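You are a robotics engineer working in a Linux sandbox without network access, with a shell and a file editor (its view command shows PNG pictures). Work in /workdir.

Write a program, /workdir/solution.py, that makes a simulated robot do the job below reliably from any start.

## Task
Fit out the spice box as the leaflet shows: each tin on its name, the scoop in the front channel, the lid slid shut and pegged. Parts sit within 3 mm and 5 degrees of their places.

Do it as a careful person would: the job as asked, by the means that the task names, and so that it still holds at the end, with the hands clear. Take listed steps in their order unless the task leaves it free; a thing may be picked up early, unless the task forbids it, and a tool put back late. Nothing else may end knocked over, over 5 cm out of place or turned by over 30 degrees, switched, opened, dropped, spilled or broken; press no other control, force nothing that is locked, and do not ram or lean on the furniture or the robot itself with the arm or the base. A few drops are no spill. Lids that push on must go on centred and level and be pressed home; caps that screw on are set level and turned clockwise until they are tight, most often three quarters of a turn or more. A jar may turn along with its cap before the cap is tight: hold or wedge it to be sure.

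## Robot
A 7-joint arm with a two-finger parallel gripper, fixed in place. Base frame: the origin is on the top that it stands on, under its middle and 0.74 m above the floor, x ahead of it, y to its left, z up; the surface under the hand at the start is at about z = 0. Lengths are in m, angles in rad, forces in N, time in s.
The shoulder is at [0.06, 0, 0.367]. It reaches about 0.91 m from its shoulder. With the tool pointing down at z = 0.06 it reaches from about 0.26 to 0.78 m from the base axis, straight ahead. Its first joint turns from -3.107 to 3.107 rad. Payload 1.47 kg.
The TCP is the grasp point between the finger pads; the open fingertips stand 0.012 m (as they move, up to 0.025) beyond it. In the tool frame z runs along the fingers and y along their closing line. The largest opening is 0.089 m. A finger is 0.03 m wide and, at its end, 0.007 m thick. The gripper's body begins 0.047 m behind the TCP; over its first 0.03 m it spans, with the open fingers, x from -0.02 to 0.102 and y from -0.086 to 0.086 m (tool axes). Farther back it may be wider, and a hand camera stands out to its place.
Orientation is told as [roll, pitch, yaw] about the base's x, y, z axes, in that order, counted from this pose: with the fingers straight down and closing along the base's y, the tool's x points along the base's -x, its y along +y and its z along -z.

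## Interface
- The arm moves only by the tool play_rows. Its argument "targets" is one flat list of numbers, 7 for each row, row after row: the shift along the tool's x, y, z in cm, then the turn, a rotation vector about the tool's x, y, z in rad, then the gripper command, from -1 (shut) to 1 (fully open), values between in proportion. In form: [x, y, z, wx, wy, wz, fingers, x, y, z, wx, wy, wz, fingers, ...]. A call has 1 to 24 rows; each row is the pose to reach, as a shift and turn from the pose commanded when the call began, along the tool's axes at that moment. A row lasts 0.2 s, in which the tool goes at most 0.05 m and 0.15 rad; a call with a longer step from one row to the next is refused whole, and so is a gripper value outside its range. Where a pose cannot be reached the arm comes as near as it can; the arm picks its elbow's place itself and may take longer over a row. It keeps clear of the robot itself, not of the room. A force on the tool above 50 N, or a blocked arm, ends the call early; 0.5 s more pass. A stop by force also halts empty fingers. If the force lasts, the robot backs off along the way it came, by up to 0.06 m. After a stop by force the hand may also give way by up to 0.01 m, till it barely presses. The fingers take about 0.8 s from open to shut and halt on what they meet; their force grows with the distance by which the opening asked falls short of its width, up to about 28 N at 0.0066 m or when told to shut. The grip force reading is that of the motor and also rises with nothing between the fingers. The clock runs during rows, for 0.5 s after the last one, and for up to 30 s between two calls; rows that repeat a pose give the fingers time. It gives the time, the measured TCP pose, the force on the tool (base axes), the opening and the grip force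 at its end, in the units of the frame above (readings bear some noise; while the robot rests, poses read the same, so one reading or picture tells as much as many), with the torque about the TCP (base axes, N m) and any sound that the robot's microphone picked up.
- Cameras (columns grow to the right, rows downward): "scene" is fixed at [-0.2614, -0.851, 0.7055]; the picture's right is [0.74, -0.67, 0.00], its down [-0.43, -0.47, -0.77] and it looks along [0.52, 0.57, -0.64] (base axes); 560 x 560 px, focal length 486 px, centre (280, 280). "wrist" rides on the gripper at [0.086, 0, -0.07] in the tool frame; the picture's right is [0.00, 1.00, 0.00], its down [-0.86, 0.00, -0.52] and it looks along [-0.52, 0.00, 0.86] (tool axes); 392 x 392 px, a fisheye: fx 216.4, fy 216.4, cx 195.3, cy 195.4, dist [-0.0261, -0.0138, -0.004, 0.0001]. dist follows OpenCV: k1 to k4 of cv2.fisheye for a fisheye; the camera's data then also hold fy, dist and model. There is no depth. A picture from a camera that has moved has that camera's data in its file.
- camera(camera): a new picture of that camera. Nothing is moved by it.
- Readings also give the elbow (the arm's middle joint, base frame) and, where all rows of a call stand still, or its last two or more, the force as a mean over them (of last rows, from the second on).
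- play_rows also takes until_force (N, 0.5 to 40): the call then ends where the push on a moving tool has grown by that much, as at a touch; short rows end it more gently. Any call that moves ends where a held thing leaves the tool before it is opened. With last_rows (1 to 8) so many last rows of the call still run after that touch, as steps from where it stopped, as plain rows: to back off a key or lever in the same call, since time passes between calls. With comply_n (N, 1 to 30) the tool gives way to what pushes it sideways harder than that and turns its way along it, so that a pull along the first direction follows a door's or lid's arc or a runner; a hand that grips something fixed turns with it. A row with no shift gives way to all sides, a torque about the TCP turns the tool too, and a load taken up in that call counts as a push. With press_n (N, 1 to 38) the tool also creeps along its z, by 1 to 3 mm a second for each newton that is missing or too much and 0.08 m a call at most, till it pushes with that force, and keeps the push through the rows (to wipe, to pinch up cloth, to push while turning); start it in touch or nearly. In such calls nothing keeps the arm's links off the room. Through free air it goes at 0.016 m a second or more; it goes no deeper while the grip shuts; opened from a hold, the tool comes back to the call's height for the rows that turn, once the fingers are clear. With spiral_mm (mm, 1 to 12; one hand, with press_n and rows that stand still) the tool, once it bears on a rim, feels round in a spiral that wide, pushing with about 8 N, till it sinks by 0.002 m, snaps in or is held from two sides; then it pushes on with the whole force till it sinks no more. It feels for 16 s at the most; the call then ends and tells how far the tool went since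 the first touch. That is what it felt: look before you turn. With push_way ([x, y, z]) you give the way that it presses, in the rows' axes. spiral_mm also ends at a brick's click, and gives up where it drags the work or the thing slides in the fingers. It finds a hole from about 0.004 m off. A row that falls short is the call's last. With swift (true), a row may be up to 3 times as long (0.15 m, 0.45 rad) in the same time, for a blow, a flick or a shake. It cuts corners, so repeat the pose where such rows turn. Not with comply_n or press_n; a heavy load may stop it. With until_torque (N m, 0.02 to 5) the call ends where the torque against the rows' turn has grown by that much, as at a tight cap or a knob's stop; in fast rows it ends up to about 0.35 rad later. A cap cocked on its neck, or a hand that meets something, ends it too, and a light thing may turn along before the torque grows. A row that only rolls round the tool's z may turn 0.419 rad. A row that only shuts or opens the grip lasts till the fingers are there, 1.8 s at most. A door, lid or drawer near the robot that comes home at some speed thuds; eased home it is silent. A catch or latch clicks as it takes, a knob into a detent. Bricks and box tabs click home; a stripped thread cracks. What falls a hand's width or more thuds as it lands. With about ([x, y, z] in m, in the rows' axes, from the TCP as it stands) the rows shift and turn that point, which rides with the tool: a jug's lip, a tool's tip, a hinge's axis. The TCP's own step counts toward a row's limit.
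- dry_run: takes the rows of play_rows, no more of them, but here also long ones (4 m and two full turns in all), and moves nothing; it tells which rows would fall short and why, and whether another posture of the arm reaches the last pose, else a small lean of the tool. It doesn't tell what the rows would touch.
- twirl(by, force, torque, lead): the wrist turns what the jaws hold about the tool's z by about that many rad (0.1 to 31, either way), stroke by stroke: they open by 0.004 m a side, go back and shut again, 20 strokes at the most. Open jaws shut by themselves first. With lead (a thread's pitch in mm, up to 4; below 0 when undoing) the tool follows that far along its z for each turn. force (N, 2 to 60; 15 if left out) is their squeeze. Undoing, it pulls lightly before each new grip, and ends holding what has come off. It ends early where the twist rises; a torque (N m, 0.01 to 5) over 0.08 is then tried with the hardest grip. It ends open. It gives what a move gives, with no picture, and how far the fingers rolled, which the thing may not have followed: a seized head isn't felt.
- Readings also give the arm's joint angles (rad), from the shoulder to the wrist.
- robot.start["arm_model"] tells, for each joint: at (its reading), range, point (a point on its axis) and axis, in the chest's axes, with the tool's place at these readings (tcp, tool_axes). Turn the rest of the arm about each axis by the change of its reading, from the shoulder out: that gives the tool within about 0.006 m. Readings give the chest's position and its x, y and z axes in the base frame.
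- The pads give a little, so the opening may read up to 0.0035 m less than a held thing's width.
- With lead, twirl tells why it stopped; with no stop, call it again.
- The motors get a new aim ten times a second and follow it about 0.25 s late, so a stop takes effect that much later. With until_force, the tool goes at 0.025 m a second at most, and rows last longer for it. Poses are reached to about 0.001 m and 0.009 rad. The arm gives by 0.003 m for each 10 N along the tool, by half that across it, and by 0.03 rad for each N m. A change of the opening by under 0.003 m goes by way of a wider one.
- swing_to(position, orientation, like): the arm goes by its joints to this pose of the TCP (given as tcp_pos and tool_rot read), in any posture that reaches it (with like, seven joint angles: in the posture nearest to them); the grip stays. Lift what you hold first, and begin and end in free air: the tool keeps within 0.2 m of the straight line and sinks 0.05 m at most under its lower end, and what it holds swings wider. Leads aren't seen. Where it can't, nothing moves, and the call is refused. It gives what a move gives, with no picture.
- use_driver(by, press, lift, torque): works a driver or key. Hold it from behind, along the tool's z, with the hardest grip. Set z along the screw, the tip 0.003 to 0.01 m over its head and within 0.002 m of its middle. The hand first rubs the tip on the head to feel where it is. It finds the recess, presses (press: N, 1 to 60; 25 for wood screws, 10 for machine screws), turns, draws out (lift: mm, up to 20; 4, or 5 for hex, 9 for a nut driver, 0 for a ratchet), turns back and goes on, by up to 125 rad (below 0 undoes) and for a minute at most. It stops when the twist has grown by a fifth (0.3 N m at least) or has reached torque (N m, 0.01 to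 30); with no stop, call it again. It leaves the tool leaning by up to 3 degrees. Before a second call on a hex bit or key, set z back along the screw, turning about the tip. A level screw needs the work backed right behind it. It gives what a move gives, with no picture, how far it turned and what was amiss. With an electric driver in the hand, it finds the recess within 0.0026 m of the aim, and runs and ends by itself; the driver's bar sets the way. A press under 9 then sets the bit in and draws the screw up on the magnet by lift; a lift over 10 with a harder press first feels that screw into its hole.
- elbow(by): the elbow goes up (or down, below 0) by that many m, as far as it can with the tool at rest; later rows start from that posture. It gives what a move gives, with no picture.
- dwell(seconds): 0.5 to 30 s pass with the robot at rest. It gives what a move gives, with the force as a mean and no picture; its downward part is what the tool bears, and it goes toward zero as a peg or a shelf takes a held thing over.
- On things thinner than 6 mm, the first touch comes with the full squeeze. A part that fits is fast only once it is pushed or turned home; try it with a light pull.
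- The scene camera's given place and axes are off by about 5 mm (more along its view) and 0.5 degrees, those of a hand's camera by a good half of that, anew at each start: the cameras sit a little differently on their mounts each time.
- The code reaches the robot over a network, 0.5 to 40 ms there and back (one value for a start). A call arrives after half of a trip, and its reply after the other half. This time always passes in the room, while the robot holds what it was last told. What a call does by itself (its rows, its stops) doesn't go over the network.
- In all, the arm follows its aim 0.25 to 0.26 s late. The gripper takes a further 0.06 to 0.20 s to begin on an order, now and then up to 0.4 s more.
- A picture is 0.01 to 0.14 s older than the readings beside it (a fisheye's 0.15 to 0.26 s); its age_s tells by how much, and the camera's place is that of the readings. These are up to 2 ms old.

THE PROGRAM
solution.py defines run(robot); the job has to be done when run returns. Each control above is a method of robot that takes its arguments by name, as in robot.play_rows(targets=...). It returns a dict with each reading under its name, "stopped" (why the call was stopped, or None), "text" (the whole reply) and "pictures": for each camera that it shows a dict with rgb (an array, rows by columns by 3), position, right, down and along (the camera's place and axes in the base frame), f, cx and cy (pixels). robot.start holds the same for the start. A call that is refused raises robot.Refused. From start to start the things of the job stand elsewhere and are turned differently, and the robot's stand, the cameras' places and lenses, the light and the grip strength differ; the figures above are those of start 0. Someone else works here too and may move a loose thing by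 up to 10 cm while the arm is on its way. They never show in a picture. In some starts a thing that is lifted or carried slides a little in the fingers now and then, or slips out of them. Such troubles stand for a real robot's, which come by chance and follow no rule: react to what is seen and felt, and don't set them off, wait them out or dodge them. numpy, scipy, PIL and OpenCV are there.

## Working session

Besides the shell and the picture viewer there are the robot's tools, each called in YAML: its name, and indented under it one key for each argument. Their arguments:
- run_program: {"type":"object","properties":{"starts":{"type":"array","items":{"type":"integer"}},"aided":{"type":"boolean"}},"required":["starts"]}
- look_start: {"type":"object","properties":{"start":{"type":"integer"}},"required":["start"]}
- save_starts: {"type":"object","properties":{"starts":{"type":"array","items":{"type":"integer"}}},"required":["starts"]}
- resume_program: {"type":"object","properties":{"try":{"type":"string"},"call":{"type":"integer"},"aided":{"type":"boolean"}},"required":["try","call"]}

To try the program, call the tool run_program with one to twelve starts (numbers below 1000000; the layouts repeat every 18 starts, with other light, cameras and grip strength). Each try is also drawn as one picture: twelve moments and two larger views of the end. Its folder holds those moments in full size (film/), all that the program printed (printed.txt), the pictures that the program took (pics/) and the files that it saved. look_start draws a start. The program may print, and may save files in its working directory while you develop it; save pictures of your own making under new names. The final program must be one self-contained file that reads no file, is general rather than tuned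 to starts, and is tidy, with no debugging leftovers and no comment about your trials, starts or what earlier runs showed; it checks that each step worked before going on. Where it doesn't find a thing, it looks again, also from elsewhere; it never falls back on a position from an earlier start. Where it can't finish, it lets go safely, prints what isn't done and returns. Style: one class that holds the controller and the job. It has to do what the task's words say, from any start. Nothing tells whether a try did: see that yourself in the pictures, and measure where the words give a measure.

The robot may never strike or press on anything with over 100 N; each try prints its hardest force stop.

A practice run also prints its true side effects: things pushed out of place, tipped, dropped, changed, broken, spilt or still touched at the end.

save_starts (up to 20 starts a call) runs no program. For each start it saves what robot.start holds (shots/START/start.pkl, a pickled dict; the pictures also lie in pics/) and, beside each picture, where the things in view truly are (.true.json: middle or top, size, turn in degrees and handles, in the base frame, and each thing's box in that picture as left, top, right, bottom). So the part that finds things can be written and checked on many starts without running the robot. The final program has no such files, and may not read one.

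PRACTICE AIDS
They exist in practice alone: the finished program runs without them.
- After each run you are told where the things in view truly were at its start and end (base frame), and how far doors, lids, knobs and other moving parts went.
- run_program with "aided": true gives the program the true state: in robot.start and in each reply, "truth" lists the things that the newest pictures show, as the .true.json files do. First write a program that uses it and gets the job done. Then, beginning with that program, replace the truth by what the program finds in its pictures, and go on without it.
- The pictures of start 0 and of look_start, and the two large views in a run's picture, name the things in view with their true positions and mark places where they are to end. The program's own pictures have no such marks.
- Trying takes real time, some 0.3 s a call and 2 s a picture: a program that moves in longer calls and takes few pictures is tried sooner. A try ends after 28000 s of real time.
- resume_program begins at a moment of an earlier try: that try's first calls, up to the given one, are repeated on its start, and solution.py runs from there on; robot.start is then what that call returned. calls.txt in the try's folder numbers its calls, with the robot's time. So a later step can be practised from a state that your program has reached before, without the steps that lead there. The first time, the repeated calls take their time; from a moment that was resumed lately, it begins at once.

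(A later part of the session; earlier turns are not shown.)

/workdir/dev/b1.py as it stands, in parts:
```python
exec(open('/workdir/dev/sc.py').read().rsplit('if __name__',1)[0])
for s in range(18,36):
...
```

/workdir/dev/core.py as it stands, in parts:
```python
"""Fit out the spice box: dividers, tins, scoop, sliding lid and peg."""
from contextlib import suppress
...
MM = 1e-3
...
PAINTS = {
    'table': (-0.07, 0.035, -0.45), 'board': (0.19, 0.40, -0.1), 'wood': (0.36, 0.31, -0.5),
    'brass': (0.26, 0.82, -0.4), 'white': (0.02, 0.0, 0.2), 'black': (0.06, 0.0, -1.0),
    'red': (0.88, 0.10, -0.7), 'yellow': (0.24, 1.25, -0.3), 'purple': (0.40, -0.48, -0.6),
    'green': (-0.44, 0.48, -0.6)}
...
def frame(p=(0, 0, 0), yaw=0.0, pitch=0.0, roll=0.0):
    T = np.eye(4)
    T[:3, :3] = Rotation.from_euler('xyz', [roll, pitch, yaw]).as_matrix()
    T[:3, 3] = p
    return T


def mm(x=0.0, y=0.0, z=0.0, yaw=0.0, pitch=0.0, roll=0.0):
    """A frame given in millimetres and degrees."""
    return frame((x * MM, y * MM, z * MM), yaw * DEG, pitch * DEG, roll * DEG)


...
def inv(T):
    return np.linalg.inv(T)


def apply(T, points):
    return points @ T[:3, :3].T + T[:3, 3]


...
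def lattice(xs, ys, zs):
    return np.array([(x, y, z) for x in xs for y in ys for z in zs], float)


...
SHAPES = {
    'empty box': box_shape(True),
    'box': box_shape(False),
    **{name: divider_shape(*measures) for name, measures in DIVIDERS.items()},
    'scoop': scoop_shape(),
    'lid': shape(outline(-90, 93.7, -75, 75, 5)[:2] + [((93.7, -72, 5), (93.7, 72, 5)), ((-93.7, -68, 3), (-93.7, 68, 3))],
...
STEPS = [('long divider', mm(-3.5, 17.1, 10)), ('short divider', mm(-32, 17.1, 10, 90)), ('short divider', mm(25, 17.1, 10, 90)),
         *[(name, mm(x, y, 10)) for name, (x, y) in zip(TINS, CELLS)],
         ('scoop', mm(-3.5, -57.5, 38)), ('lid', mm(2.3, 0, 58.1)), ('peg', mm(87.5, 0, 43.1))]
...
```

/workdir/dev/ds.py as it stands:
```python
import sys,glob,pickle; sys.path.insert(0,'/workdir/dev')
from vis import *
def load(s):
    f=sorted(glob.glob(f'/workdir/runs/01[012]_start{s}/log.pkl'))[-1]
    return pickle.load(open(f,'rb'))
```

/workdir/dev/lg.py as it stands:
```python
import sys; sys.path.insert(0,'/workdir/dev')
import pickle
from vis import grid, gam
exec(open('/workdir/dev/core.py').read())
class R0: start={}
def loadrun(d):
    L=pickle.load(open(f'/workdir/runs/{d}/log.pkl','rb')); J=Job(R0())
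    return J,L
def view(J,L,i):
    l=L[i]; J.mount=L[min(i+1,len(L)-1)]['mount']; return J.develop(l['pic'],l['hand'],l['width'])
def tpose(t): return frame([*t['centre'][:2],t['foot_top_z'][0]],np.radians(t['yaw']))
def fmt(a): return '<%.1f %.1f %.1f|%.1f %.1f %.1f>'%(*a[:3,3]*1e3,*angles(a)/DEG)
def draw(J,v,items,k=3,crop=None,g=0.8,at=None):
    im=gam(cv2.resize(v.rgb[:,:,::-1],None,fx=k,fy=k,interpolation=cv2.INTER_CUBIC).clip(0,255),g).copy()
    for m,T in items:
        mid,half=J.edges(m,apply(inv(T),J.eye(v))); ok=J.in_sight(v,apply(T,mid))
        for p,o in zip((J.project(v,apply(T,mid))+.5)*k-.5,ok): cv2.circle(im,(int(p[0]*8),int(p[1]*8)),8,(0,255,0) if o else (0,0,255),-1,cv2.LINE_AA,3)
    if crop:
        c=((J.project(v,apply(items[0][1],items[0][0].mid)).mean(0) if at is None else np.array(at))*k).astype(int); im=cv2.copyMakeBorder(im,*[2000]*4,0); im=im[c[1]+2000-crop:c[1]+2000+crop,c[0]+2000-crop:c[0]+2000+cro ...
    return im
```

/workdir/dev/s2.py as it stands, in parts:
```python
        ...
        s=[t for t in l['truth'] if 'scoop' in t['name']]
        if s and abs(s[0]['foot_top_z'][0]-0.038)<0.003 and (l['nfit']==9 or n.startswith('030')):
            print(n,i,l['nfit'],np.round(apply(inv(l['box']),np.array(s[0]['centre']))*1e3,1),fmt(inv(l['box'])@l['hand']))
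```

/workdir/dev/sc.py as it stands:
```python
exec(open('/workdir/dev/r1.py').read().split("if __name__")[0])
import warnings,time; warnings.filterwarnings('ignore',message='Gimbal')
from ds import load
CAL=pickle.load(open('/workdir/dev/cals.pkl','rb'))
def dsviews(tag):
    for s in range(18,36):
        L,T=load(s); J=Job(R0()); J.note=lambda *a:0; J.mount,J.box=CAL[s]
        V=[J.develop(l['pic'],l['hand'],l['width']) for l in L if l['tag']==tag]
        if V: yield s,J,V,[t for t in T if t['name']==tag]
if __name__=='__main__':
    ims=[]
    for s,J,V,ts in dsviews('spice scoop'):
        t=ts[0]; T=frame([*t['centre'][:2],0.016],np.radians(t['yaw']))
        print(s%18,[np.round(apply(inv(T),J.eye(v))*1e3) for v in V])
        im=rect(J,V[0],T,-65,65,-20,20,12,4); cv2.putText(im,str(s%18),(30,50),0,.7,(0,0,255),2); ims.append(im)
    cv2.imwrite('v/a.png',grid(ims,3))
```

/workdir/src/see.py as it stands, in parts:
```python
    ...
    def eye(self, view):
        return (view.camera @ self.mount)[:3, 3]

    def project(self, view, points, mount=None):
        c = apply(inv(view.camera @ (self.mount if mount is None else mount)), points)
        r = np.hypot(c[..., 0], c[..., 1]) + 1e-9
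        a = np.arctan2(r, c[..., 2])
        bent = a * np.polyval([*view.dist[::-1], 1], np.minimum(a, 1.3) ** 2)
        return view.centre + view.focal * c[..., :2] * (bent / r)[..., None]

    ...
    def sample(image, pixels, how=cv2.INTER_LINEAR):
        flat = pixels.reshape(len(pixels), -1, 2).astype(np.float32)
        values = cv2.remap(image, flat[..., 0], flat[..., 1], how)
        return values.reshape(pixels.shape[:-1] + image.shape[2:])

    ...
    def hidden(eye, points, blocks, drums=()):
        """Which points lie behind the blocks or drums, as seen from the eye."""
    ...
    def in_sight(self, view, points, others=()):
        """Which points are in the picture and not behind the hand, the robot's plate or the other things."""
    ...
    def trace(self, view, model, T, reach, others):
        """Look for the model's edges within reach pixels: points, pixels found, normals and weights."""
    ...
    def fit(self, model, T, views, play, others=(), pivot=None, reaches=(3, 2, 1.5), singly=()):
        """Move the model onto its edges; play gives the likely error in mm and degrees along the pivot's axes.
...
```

View /workdir/v/a.png

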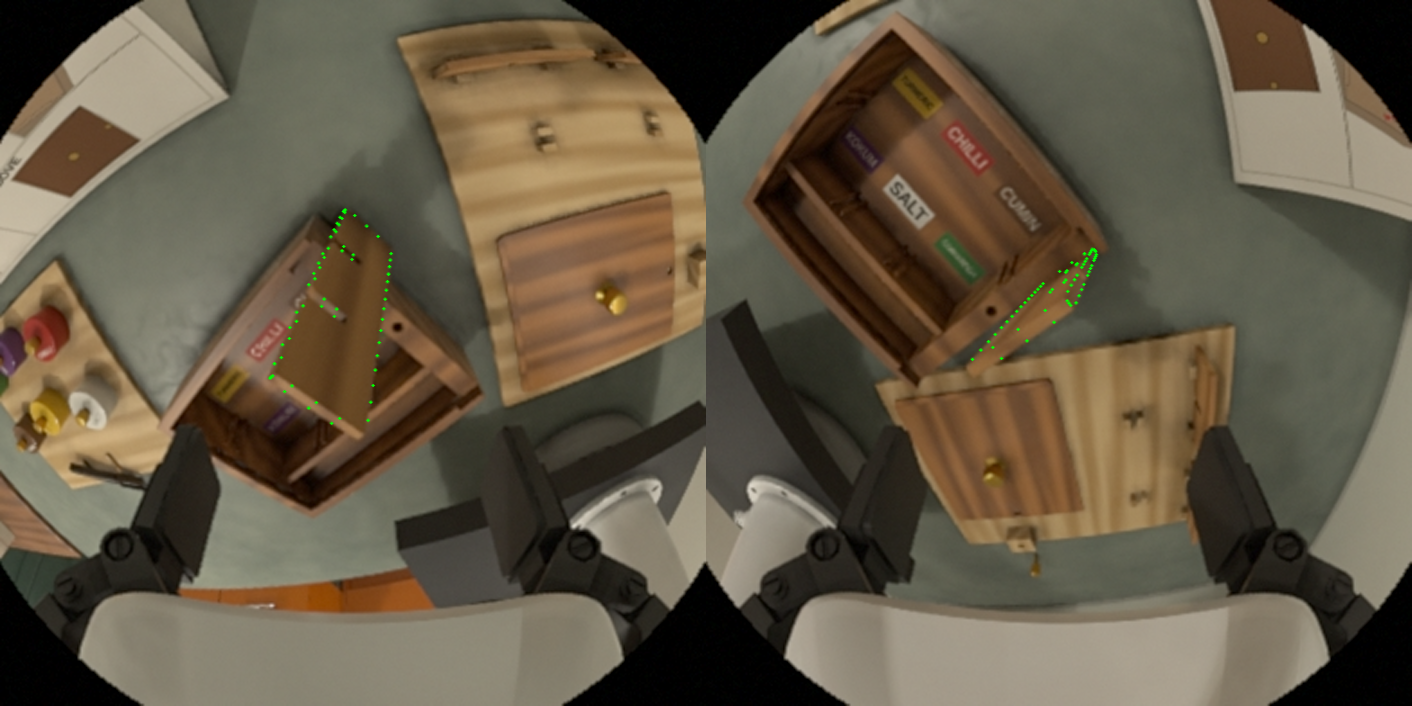

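```bash
cd /workdir; cat > /tmp/t.py <<'E'
exec(open('/workdir/dev/sc.py').read().rsplit('if __name__',1)[0])
import matplotlib; 
E
python /tmp/t.py 2>&1 | tail -1; cat > /tmp/t.py <<'E'
exec(open('/workdir/dev/sc.py').read().rsplit('if __name__',1)[0])
import glob
H={'face':[],'top':[],'board':[],'rim':[],'lid':[]}
def take(J,v,T,pts,key,model=None):
    P=apply(T,MM*pts); ok=J.in_sight(v,P)
    if model is not None: ok&=~J.hidden(apply(inv(T),J.eye(v)),MM*pts,model.blocks)
    if ok.any(): H[key].append(np.median(J.sample(v.hue,J.project(v,P))[ok],0))
for d in sorted(glob.glob('/workdir/runs/03[18]_*'))+sorted(glob.glob('/workdir/runs/016_*')):
    if d.endswith(('43','44')): continue
    J,L=loadrun(d.split('/')[-1])
    for i,l in enumerate(L[:26]):
        if i<9 or l['held'] or l['box'] is None: continue
        v=view(J,L,i)
        for t in l['truth']:
            T=tpose(t) if 'foot_top_z' in t else None
            if t['name'].endswith('divider') and t['tilt']==0 and np.linalg.norm((T-l['box'])[:2,3])>.13:
                e=apply(inv(T),J.eye(v))
                if abs(e[1])>.06 and np.linalg.norm(e)<.36: take(J,v,T,lattice((-45,-15,15,45),(2.4*np.sign(e[1]),),(18,25,32)),'face')
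                if np.linalg.norm(e)<.22: take(J,v,T,lattice((-45,-15,15,45),(0,),(44,)),'top')
            if t['name']=='divider board': take(J,v,frame(t['centre'][:2]+[.01],np.radians(t['yaw'])),lattice((-100,-50,0,50,100),(-150,35,140),(0,)),'board')
            if t['name']=='sliding lid': take(J,v,T,lattice((-60,60),(-50,50),(5,)),'lid')
        take(J,v,l['box'],lattice((-70,-25,25,70),(-76,76),(69,)),'rim')
im=np.full((700,1400,3),255,np.uint8)
for k,c in zip(H,((0,0,255),(0,140,255),(0,170,0),(255,0,0),(200,0,200))):
    a=np.array(H[k]); print(k,len(a),np.round(np.percentile(a,[5,50,95],axis=0).T,2).tolist())
    for x,y,z in a:
        cv2.circle(im,(int(x*1100),int(700-y*650)),2,c,-1); cv2.circle(im,(int(1250+z*330),int(700-y*650)),2,c,-1)
for n,(x,y,z) in PAINTS.items():
    cv2.putText(im,'+'+n,(int(x*1100)-6,int(705-y*650)),0,.5,(0,0,0),1); cv2.putText(im,'+'+n,(int(1250+z*330)-6,int(705-y*650)),0,.5,(0,0,0),1)
cv2.imwrite('v/a.png',cv2.resize(im,None,fx=.8,fy=.8,interpolation=cv2.INTER_AREA))
E
python /tmp/t.py
```

```text
ModuleNotFoundError: No module named 'matplotlib'
face 76 [[0.35, 0.38, 0.41], [0.46, 0.52, 0.59], [-1.09, -0.56, -0.36]]
top 58 [[0.29, 0.32, 0.35], [0.31, 0.4, 0.43], [-0.54, -0.23, -0.04]]
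board 151 [[0.18, 0.23, 0.34], [0.28, 0.35, 0.44], [-1.04, -0.34, 0.01]]
rim 152 [[0.14, 0.3, 0.36], [0.05, 0.24, 0.38], [-0.97, -0.54, 0.0]]
lid 163 [[0.28, 0.34, 0.39], [0.17, 0.29, 0.45], [-0.96, -0.49, -0.11]]
```

View /workdir/v/a.png

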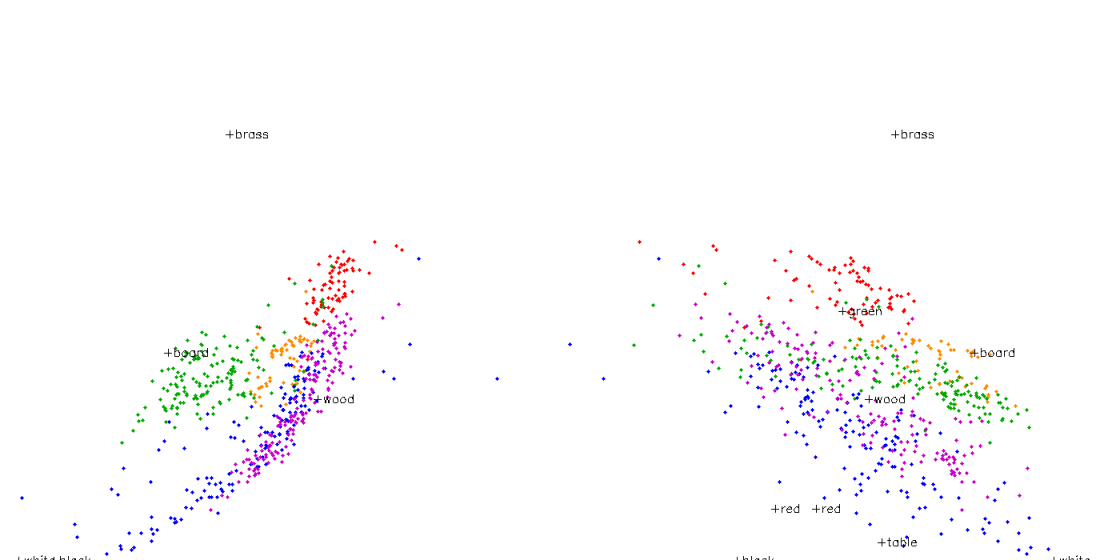

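```bash
cd /workdir; cat > /tmp/t.py <<'E'
exec(open('/workdir/dev/lg.py').read())
import glob,copy
m=SHAPES['box']; parts=[]
for ax in (0,1):
    p=copy.copy(m); k=(np.abs(m.half[:,ax])>0.9*np.linalg.norm(m.half,axis=1))
    p.mid,p.half,p.normals=m.mid[k],m.half[k],m.normals[k]; parts.append(p)
def both(J,v,T,others):
    out=[]
    for p in parts:
        mid,found,_,w=J.trace(v,p,T,1.5,others)
        h=np.minimum(1,2*w)*(np.linalg.norm(found-J.project(v,apply(T,mid)),axis=1)<.8) if len(mid) else np.zeros(0)
        out+=[h.sum(),len(h)]
    return out
G=[];B=[];rng=np.random.default_rng(0)
for run in ('031_start5','031_start9','031_start16','038_start36','038_start49','038_start53'):
    J,L=loadrun(run)
    for i,l in enumerate(L[:-1]):
        nb=L[i+1]['box']
        if l['box'] is None or nb is None or nb is l['box'] or np.abs(nb-l['box']).max()<1e-9 or i<9: continue
        v=view(J,L,i); J.box=nb; oth=[(SHAPES[n],nb@T) for n,T in STEPS[:l['nfit']]]
        if l['held']: oth.append((SHAPES[l['held']],l['hand']@l['carried']))
        elif l['nfit']<12 and L[i+1]['nfit']>l['nfit']: oth.append((SHAPES[STEPS[l['nfit']][0]],nb@STEPS[l['nfit']][1]))
        G.append((run[4:],i,l['held'],l['nfit'],*both(J,v,nb,oth)))
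        for k in range(3):
            D=[mm(rng.choice([-1,1])*rng.uniform(8,70)),mm(0,rng.choice([-1,1])*rng.uniform(8,40)),mm(*rng.uniform(-60,60,2),0,rng.uniform(-8,8))][k]
            o=[(a,nb@D@inv(nb)@T) for a,T in oth[:l['nfit']]]+oth[l['nfit']:]
            T=J.fit(m,nb@D,[v],(3,3,0,0,0,2),o,reaches=(4,3,2,1.5))
            if np.linalg.norm((T-nb)[:2,3])>.003: B.append((run[4:],i,l['held'],l['nfit'],*both(J,v,T,o)))
pickle.dump((G,B),open('/tmp/GB.pkl','wb'))
sc=lambda r:min(r[4]/(r[5]+2),r[6]/(r[7]+2)); old=lambda r:(r[4]+r[6])/max(1,r[5]+r[7])
print(len(G),len(B))
print('good');[print(r[:4],np.round(r[4:]),round(sc(r),2),round(old(r),2)) for r in sorted(G,key=sc)[:14]]
print('bad');[print(r[:4],np.round(r[4:]),round(sc(r),2),round(old(r),2)) for r in sorted(B,key=sc)[-10:]]
print('old false',sum(old(r)>.6 for r in B))
E
python /tmp/t.py
```

```text
183 548
good
('start5', 65, 'lid', 10) [ 9. 13.  0.  0.] 0.0 0.69
('start5', 66, 'lid', 10) [29. 35.  0.  0.] 0.0 0.83
('start9', 56, 'lid', 10) [23. 23.  0.  0.] 0.0 1.0
('start9', 57, 'lid', 10) [46. 46.  0.  0.] 0.0 1.0
('start16', 63, 'lid', 10) [19. 21.  0.  0.] 0.0 0.9
('start16', 64, 'lid', 10) [37. 38.  0.  0.] 0.0 0.97
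('start36', 80, 'lid', 10) [12. 12.  0.  0.] 0.0 1.0
('start36', 81, 'lid', 10) [32. 33.  0.  0.] 0.0 0.97
('start49', 100, 'lid', 10) [19. 19.  0.  0.] 0.0 1.0
('start49', 101, 'lid', 10) [40. 40.  0.  0.] 0.0 1.0
('start53', 62, 'lid', 10) [12. 12.  0.  0.] 0.0 1.0
('start53', 63, 'lid', 10) [33. 33.  0.  0.] 0.0 1.0
('start53', 16, None, 0) [14. 76.  5. 31.] 0.14 0.18
('start49', 36, None, 0) [22. 83. 26. 45.] 0.26 0.38
bad
('start49', 111, None, 11) [16. 24.  6. 10.] 0.54 0.66
('start49', 74, None, 5) [34. 60. 36. 42.] 0.54 0.69
('start49', 68, 'cumin', 5) [47. 54. 17. 29.] 0.54 0.77
('start49', 48, 'long divider', 0) [46. 72. 14. 24.] 0.55 0.63
('start53', 20, 'long divider', 0) [45. 79. 25. 25.] 0.56 0.67
('start53', 66, None, 11) [55. 55.  8. 12.] 0.61 0.95
('start36', 65, None, 9) [30. 46. 20. 29.] 0.62 0.66
('start36', 86, None, 11) [35. 52. 17. 17.] 0.64 0.75
('start49', 60, 'turmeric', 3) [34. 50. 28. 29.] 0.66 0.78
('start5', 69, None, 11) [58. 58. 12. 16.] 0.67 0.95
old false 140
```

```bash
cd /workdir; ls; wc -l src/*; cat build.sh; cat src/geom.py
```

```text
__pycache__
build.sh
dev
m.sh
n.sh
pics
runs
shots
solution.py
src
src_v1
start0
v
   199 src/arm.py
   310 src/find.py
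   355 src/geom.py
   662 src/job.py
    83 src/m0.py
   261 src/see.py
  1870 total
#!/bin/bash
cd /workdir
{ cat src/geom.py; printf '\n\nclass Job:\n    """The robot'"'"'s controller and the job that it does."""\n\n'; cat src/arm.py; echo; cat src/see.py; echo; cat src/find.py; echo; cat src/job.py; } > dev/core.py
{ cat dev/core.py dev/devrun.py; echo "$1"; } > solution.py
python -m py_compile solution.py
"""Fit out the spice box: dividers, tins, scoop, sliding lid and peg."""
from contextlib import suppress
from functools import cache
from itertools import islice, product
from operator import itemgetter
from types import SimpleNamespace

import cv2
import numpy as np
from scipy.ndimage import gaussian_filter1d
from scipy.spatial.transform import Rotation

MM = 1e-3
DEG = np.pi / 180
first = itemgetter(0)

# The hand's frame is the tool's, turned so that it matches the base frame when
# the fingers point down: z runs up the fingers, y along their closing line, and
# the camera stands out along -x.
FLIP = np.array([-1.0, 1.0, -1.0])
AXIS = np.array([0.06, 0.0])
OPEN = 0.0889
PLATE = (np.array([-0.14, -0.125, 0.07]), np.array([0.14, 0.225, 0.10]))

# Materials as log(R/G), log(G/B) and log brightness against the gripper's white body.
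PAINTS = {
    'table': (-0.07, 0.035, -0.45), 'board': (0.19, 0.40, -0.1), 'wood': (0.36, 0.31, -0.5),
    'brass': (0.26, 0.82, -0.4), 'white': (0.02, 0.0, 0.2), 'black': (0.06, 0.0, -1.0),
    'red': (0.88, 0.10, -0.7), 'yellow': (0.24, 1.25, -0.3), 'purple': (0.40, -0.48, -0.6),
    'green': (-0.44, 0.48, -0.6)}
# Tins by cell, in the leaflet's order: the back row, then the front row.
TINS = {'turmeric': 'yellow', 'chilli': 'red', 'cumin': 'wood',
        'kokum': 'purple', 'salt': 'white', 'coriander': 'green'}
# Each divider's length, the places of its notches and the height of the edge that they open to, in mm.
DIVIDERS = {'long divider': (164.6, (-28.5, 28.5), 44), 'short divider': (108, (0,), 0)}
CELLS = [(-3.5 + 57 * i, 17.1 + 28.5 * j) for j in (1, -1) for i in (-1, 0, 1)]


def frame(p=(0, 0, 0), yaw=0.0, pitch=0.0, roll=0.0):
    T = np.eye(4)
    T[:3, :3] = Rotation.from_euler('xyz', [roll, pitch, yaw]).as_matrix()
    T[:3, 3] = p
    return T


def mm(x=0.0, y=0.0, z=0.0, yaw=0.0, pitch=0.0, roll=0.0):
    """A frame given in millimetres and degrees."""
    return frame((x * MM, y * MM, z * MM), yaw * DEG, pitch * DEG, roll * DEG)


def twist(x):
    T = np.eye(4)
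    T[:3, :3] = Rotation.from_rotvec(x[3:]).as_matrix()
    T[:3, 3] = x[:3]
    return T


def inv(T):
    return np.linalg.inv(T)


def apply(T, points):
    return points @ T[:3, :3].T + T[:3, 3]


def angles(T):
    """Yaw, pitch and roll."""
    return Rotation.from_matrix(T[:3, :3]).as_euler('xyz')[::-1]


def turn_of(T):
    return np.arccos(np.clip((np.trace(T[:3, :3]) - 1) / 2, -1, 1))


def tilt_of(T):
    return np.arccos(np.clip(T[2, 2], -1, 1))


def lean_of(T):
    """The shortest turn from the vertical to a frame's z, as a rotation vector."""
    return np.cross((0, 0, 1), T[:3, 2]) / np.sinc(tilt_of(T) / np.pi)


def righted(T):
    """A frame with its lean taken out."""
    return frame(T[:3, 3], angles(twist(np.r_[0, 0, 0, -lean_of(T)]) @ T)[0])


def wrap(angle):
    return (angle + np.pi) % (2 * np.pi) - np.pi


def bearing(p):
    return np.arctan2(p[..., 1] - AXIS[1], p[..., 0] - AXIS[0])


def radius(p):
    return np.hypot(p[..., 0] - AXIS[0], p[..., 1] - AXIS[1])


def perch(way, out=0.33):
    """A point high over the table, at a bearing from the robot."""
    return np.array([AXIS[0] + out * np.cos(way), out * np.sin(way), 0.36])


def lattice(xs, ys, zs):
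    return np.array([(x, y, z) for x in xs for y in ys for z in zs], float)


def ring(r, z, n, x=0.0, y=0.0):
    a = np.arange(n) * 2 * np.pi / n
    return np.stack([x + r * np.cos(a), y + r * np.sin(a), np.full(n, z, float)], 1)


def outline(x0, x1, y0, y1, z):
    """The four sides of a level rectangle, without its corners."""
    return ([((x0 + 2, y, z), (x1 - 2, y, z)) for y in (y0, y1)]
            + [((x, y0 + 2, z), (x, y1 - 2, z)) for x in (x0, x1)])


def shape(lines=(), circles=(), blocks=(), drums=(), inside=(), outside=(), faces=(), step=10.0, period=360):
    """A thing's model from measures in mm, about the middle of its underside.

    Lines and circles (r, z, x) are its edges; those of faces (normal, lines) show only from
    in front. Blocks (low, high) and upright drums (r, z0, z1) are its body. Inside and outside
    list (points, paints) that should and should not be seen there. It looks the same after a
    turn by period degrees.
    """
    mid, half, normals = [], [], []
    for normal, group in [((0, 0, 0), lines), *faces]:
        for a, b in np.array(group, float):
            n = max(1, round(np.linalg.norm(b - a) / step))
            mid += [a + (b - a) * (k + 0.5) / n for k in range(n)]
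            half += [(b - a) / (2 * n)] * n
            normals += [normal] * n
    for r, z, x in circles:
        rim = ring(r, 0, int(np.clip(r * 1.6, 8, 32)))
        mid += list(rim + (x, 0, z))
        half += list(np.cross((0, 0, 1), rim) * 2.5 / len(rim))
        normals += [(0, 0, 0)] * len(rim)
    spots = [(np.array(points, float) * MM, paints.split(), sign)
             for sign, group in ((1, inside), (-1, outside)) for points, paints in group]
    hull = MM * np.vstack([(0, 0, 0), *mid, *(lattice(*zip(low, high)) for low, high in blocks),
                           *(ring(r, z, 16) for r, *ends in drums for z in ends)])
    return SimpleNamespace(mid=np.array(mid) * MM, half=np.array(half) * MM, normals=np.array(normals), spots=spots,
                           blocks=np.array(blocks, float) * MM, drums=np.array(drums, float) * MM,
                           period=period * DEG, hull=hull, middle=(hull.min(0) + hull.max(0)) / 2)


def slab(x, y, top):
    """A plain obstacle, by its half sides and the height of its top."""
    return shape(blocks=[((-x, -y, -300), (x, y, top))])


def box_shape(empty):
    lines = outline(-95.5, 95.5, -80.5, 80.5, 69)[:3] + outline(-86.6, 77, -71.6, 71.6, 69)[:3]
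    lines += [((x, -68, 58.1), (x, 68, 58.1)) for x in (79.5, 95.5)]
    lines += [((-80, y, 54.2), (75, y, 54.2)) for y in (-37.5, -43.4)]
    inside = [(lattice((-70, -25, 25, 70), (-76, 76), (69,)), 'wood'),
              (lattice((-91, 88), (-55, -20, 20, 55), (58,)), 'wood')]
    if empty:
        for (x, y), paint in zip(CELLS, TINS.values()):
            if paint != 'wood':
                lines += outline(x - 21, x + 21, y - 8, y + 8, 10.7)
                inside.append((lattice((x - 15, x, x + 15), (y - 4, y + 4), (11,)), paint + ' brass' * (paint == 'yellow')))
    walls = [((-95, 72, 0), (95, 80, 68.5)), ((-95, -80, 0), (95, -72, 68.5)), ((-95, -80, 0), (-87, 80, 68.5)),
             ((80, -80, 0), (95, 80, 57.5)), ((-87, -43, 0), (80, -38, 53.5)), ((-87, -72, 0), (80, -43, 37.5)),
             ((-95, -80, 0), (95, 80, 9.5))]
    return shape(lines, [(3.5, 58.1, 87.5)], walls, inside=inside, step=12)


def divider_shape(length, notches, mouth):
    end, back = length / 2, 44 - mouth
    cuts = np.r_[-end, [n + d for n in notches for d in (-3, 3)], end].reshape(-1, 2)
    lines = [((x, y - 0.6, 44), (x, y + 0.6, 44)) for x in (-end, end) for y in (-0.9, 0, 0.9)]
    for y in (-2.4, 2.4):
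        lines += [((a + 3, y, mouth), (b - 3, y, mouth)) for a, b in cuts] + [((3 - end, y, back), (end - 3, y, back))]
        lines += [((x, y, 8), (x, y, 42)) for x in (-end, end)]
        lines += [((x, y, 22 + (mouth - 22) * 0.1), (x, y, 22 + (mouth - 22) * 0.8)) for x in cuts.ravel()[1:-1]]
    halves = [sorted((22, z + 0.3 - z / 73)) for z in (mouth, back)]
    blocks = [((a + 0.3, -2.1, z0), (b - 0.3, 2.1, z1)) for (z0, z1), spans in zip(halves, (cuts, [(-end, end)])) for a, b in spans]
    along = np.linspace(-end + 6, end - 6, 6)
    return shape(lines, blocks=blocks, period=180, inside=[(lattice(along, (0,), (6, 22, 40)), 'wood')],
                 outside=[(lattice((-end - 9, end + 9), (0,), (10, 25, 40)), 'wood'),
                          (np.r_[lattice(along[1:-1], (-22, 22), (30,)), lattice(along[1:-1], (0,), (-9, 53))], 'wood')])


def tin_shape(paint):
    paints = paint + ' brass' * (paint == 'yellow')
    return shape(circles=[(23.3, 29.6, 0), (23.3, 0.4, 0), (6.6, 45.7, 0)], drums=[(23.4, 0.6, 29.5), (6.9, 34, 45.6)], period=0,
                 inside=[(np.r_[ring(17, 24, 10), ring(17, 7, 5)], paints), (ring(3, 43, 4), 'brass yellow')],
                 outside=[(np.r_[ring(33, 20, 12), ring(18, -9, 6), ring(18, 39, 6)], paints)])


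def scoop_shape():
    """The scoop is shiny: a face that is seen aslant mirrors what the scoop lies on."""
    faces = [((0, 0, up), outline(-54.5, 19, -5.4, 5.4, 6 + 5.5 * up)[:3] + outline(20, 54.5, -10.3, 10.3, 6 + 6 * up)[:2]
              + [((20, 6.5 * side, 6 + 6 * up), (20, 10 * side, 6 + 6 * up)) for side in (-1, 1)]
              + [((55, -7, 0.8), (55, 7, 0.8))]) for up in (-1, 1)]
    faces += [((0, 0, 1), outline(23.4, 48, -7.9, 7.9, 12)[:3])]
    faces += [((0, side, 0), [((x0, y * side, z), (x1, y * side, z)) for x0, x1, y in ((-52, 17, 5.5), (22, 53, 10.4)) for z in (0.4, 11.6)]
               + [((x, y * side, 2), (x, y * side, 10)) for x, y in ((-54.5, 5.5), (54.5, 10.4))]) for side in (-1, 1)]
    return shape(faces=faces, step=6,
                 blocks=[((-54, -5.1, 1), (20, 5.1, 11)), ((20.5, -10, 0.4), (54.5, 10, 1.4)),
                         ((20.5, -10, 0.4), (54.2, -9, 11.6)), ((20.5, 9, 0.4), (54.2, 10, 11.6))],
                 inside=[(lattice(range(-48, 20, 12), (0,), (7,)), 'black table white'),
                         (np.r_[lattice((26, 37, 49), (-6, 0, 6), (7,)), lattice(range(-48, 20, 12), (0,), (7,))], 'black')],
                 outside=[(np.r_[lattice(range(-48, 10, 14), (-14, 14), (7,)), lattice((28, 46), (-20, 20), (7,))], 'black'),
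                          (lattice((-64, 64), (0,), (7,)), 'black')])


SHAPES = {
    'empty box': box_shape(True),
    'box': box_shape(False),
    **{name: divider_shape(*measures) for name, measures in DIVIDERS.items()},
    'scoop': scoop_shape(),
    'lid': shape(outline(-90, 93.7, -75, 75, 5)[:2] + [((93.7, -72, 5), (93.7, 72, 5)), ((-93.7, -68, 3), (-93.7, 68, 3))],
                 [(10.1, 26.7, 0), (3.5, 5, 85.2)], [((-90, -74.5, 0), (93.3, 74.5, 4.6))], [(10.4, 14, 26.6)], step=12, period=180,
                 inside=[(lattice((-82, -40, 40, 76), (-64, -30, 30, 64), (5,)), 'wood'), (ring(5, 26, 5), 'brass yellow')],
                 outside=[(np.r_[lattice((-60, 0, 60), (-83, 83), (5,)), lattice((-102, 102), (-50, 0, 50), (5,))], 'wood')]),
    'peg': shape(circles=[(6.35, 35.2, 0), (6.3, 18.8, 0), (2, 1, 0)], drums=[(6.9, 19.2, 34.8), (3, 2, 18)], period=0,
                 inside=[(np.r_[ring(3, 33, 4), ring(3, 24, 4)], 'brass yellow board'),
                         (np.r_[ring(3, 33, 4), ring(3, 24, 4), ring(1, 15, 2), ring(1, 8, 2)], 'brass yellow')],
                 outside=[(ring(17, 30, 8), 'brass yellow')]),
    'block': shape(outline(-15, 15, -15, 15, 19), [(3.5, 19, 0)], [((-15, -15, 0), (15, 15, 18.6))], step=6, period=90,
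                   inside=[(ring(10, 19, 8), 'board')], outside=[(ring(1, 19, 3), 'board table')]),
    'leaflet': shape([((-200, -96, 1), (200, -96, 1))], step=25,
                     blocks=[((-214, -96 + 0.725 * z, z), (214, 100, z + 27)) for z in range(0, 265, 27)],
                     inside=[([(x, -96 + 0.725 * z, z) for x in (-200, 200) for z in (10, 60, 110, 160)], 'white'),
                             (lattice(range(-180, 181, 40), (-89,), (10,)), 'white'),
                             (lattice(range(-180, 181, 40), (-110,), (1,)), 'table board')],
                     outside=[([(x, -96 + 0.725 * z, z) for x in (-222, 222) for z in (10, 60)], 'white')]),
    **{name: tin_shape(paint) for name, paint in TINS.items()}}

CLIPS = {name: shape(blocks=[((x - 6.5, -9, 0), (x + 6.5, 9, 13)) for x in (-at, at)]) for name, at in zip(DIVIDERS, (60, 35))}
WALL = shape(blocks=[((0, -2000, 0), (500, 2000, 800))])
SOLID_BOX = slab(95.5, 80.5, 69)
TABLE = (slab(1000, 1000, -1), np.eye(4))
ROBOT = (shape(blocks=[np.array(PLATE) / MM]), np.eye(4))

# Per kind of part: the opening to come down with, the width held and the opening that lets go.
JAWS = {'long divider': (0.022, 0.0048, 0.012), 'short divider': (0.022, 0.0048, 0.012),
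        'scoop': (0.026, 0.012, 0.0152), 'lid': (0.040, 0.021, 0.036), 'peg': (0.026, 0.014, 0.024),
        **dict.fromkeys(TINS, (0.030, 0.014, 0.019))}
# The job's steps: each part and its place in the box's frame.
STEPS = [('long divider', mm(-3.5, 17.1, 10)), ('short divider', mm(-32, 17.1, 10, 90)), ('short divider', mm(25, 17.1, 10, 90)),
         *[(name, mm(x, y, 10)) for name, (x, y) in zip(TINS, CELLS)],
         ('scoop', mm(-3.5, -57.5, 38)), ('lid', mm(2.3, 0, 58.1)), ('peg', mm(87.5, 0, 43.1))]
RUN_UP = 0.19

KINDS = {'long divider': 'divider', 'short divider': 'divider', 'scoop': 'scoop', 'lid': 'lid', 'peg': 'peg', **dict.fromkeys(TINS, 'tin')}
# (pitch, roll) in degrees: the ways that each kind rests on a flat top, and others in which it may lean on something.
RESTS = {'divider': [(0, 0), (0, 90)], 'tin': [(0, 0), (90, 0), (136, 0), (180, 0)], 'lid': [(0, 0)],
         'scoop': [(0, 0), (0, 90), (0, -90), (0, 180)], 'peg': [(0, 0), (90, 0), (180, 0)]}
LEANS = {'divider': [(p, r) for p in (0, -16, 16, -35, 35) for r in (0, 30, 60, 90) if p or r % 90] + [(-90, 0), (90, 0)],
         'tin': [(25, 0), (55, 0)], 'lid': [(12, 0), (28, 0), (0, 12), (0, 28)],
         'scoop': [(p, r) for p in (-22, 22) for r in (0, -90, 90, 180)], 'peg': [(30, 0), (60, 0)]}


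def laid(name, pitch, roll, z=0.0):
    """A part's pose at some angles in degrees, with its middle over the origin and its lowest point at z mm."""
    T = mm(pitch=pitch, roll=roll)
    T[:3, 3] = (*-apply(T, SHAPES[name].middle)[:2], z * MM - apply(T, SHAPES[name].hull)[:, 2].min())
    return T


def pinches(name, pose):
    """(cost, frame, width, twists) for each place where a part can be held as it lies.

    The frame lies midway between the pads, its y along their closing line. By the twists
    (degrees) that line may be off about x, for the pads to square the part as they shut.
    """
    kind = KINDS[name]
    if kind == 'divider':
        end = SHAPES[name].hull[:, 0].max() / MM
        xs = [side * x for x in ((0, 14) if end > 60 else (16,)) + (end - 26, end - 14) for side in (-1, 1)]
        yaw, pitch, roll = angles(pose)
        flat, steep = abs(np.sin(roll)), abs(np.cos(roll))
        lower_edge = inv(pose) @ frame(apply(pose, SHAPES[name].middle), yaw, pitch) @ mm(z=2.4 * flat - 22 * steep)
        return ([(abs(x) / 100, mm(x, 0, z), 0.0048, (0,)) for x in set(xs) for z in (10, 22, 34)]
                + [(0.5 + abs(x) / 40, lower_edge @ mm(x), round(0.044 * flat + 0.0048 * steep, 4), (0,))
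                   for x in (0, -8, 8, -18, 18, -32, 32) if flat > 0.78 and abs(pitch) < 1])
    if kind == 'scoop':
        return [(abs(x + 11) / 20, mm(x, 0, 6, roll=roll), 0.012, (0, -14, 14, -24, 24))
                for x in (-40, -25, -11, 2) for roll in (0, 90)]
    rounds = {'tin': [(0, 19, 0.047), (0, 12, 0.047), (0.6, 41, 0.014)], 'lid': [(0, 21, 0.021)], 'peg': [(0, 24, 0.014), (0, 30, 0.014)]}
    lengthwise = [(1.5, mm(z=18, roll=90), 0.036, (0,))] * (kind == 'peg')
    return [(cost, mm(z=z, yaw=yaw), width, (0,)) for cost, z, width in rounds[kind] for yaw in range(0, 180, 15)] + lengthwise


@cache
def landings(name):
    """The costs and the poses of the ways to let a part go on the table; a cost tells the work that is left after it.

    A divider that stands on end leans on a wall of the box, which is taken to begin at x = 0.
    """
    kind = KINDS[name]
    if kind == 'divider':
        ways = [(0, laid(name, 0, 0))] + [(10, laid(name, 0, side * roll)) for roll in (70, 90, 110, 180) for side in (-1, 1)]
        ways += [(4, mm(-17.2, 0, 0.5, pitch=12) @ mm(yaw=yaw) @ laid(name, pitch, 0)) for pitch in (-90, 90) for yaw in (-90, 90)]
    elif kind == 'scoop':
        rolls = {0: 0, 20: 0.4, 40: 1, 90: 6, 105: 6.5, 115: 7, 180: 13}
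        ways = [(cost + pitch / 25, laid(name, pitch, sign * roll)) for roll, cost in rolls.items() for sign in (-1, 1) for pitch in (0, 10, 20)]
    else:
        tilts = {'tin': {0: 0, 12: 0.3, 24: 0.6, 36: 1.2, 75: 6.5, 90: 6, 105: 6.5, 136: 12}, 'lid': {0: 0},
                 'peg': {60: 1, 75: 0.4, 90: 0, 105: 0.4, 120: 1}}[kind]
        ways = [(cost, laid(name, tilt, 0) @ mm(yaw=yaw)) for tilt, cost in tilts.items() for yaw in range(0, 360 if tilt else 1, 15)]
    return tuple(map(np.array, zip(*ways)))


def on_end(name, T):
    return KINDS[name] == 'divider' and abs(T[2, 0]) > 0.9


def grip(T, width, wide, held=None):
    """A way to take a part: the hand's pose in its frame before and after the fingers shut, and their openings."""
    return SimpleNamespace(T=T, held=T if held is None else held, width=width, wide=wide)


def within(points, things, margin):
    """Which points lie inside the things, these being grown by a margin."""
    out = np.zeros(len(points), bool)
    for model, pose in things:
        local = apply(inv(pose), points)
        for low, high in model.blocks:
            out |= ((local > low - margin) & (local < high + margin)).all(1)
        for r, z0, z1 in model.drums:
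            out |= (np.hypot(*local[:, :2].T) < r + margin) & (local[:, 2] > z0 - margin) & (local[:, 2] < z1 + margin)
    return out


def plate_gap(points):
    """How far the nearest of these points is from the robot's plate, seen from above."""
    over = np.maximum(PLATE[0][:2] - points[..., :2], points[..., :2] - PLATE[1][:2])
    return (np.linalg.norm(np.maximum(over, 0), axis=-1) + np.minimum(over.max(-1), 0)).min(-1)


def finger_reach(opening):
    """How far the fingertips stand beyond the TCP, in mm; they move on an arc."""
    return np.sqrt(55 ** 2 - max(opening / 2 / MM - 9, 0) ** 2) - 30


@cache
def hand_points(opening):
    """Points all over the fingers, the gripper's body and the camera, in the hand's frame."""
    w, tip, across = opening / 2 / MM, -finger_reach(opening), np.linspace(-15, 15, 7)
    return MM * np.vstack([
        lattice(across, (-w - 7, -w, w, w + 7), (tip, tip + 5)),
        lattice(across, (-w - 14.5, -w - 7, -w, w, w + 7, w + 14.5), tip + np.arange(9, 42, 8)),
        lattice((-15, 15), (-w - 38, -w - 20, w + 20, w + 38), (33, 47)),
        lattice((-33, 0, 33), (-57, 0, 57), (47, 80, 120, 160, 220, 270)), lattice((-108, -75, -45), (-26, 0, 26), (43, 70, 95))])


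class Trouble(Exception):
    """A step did not go as planned."""
```

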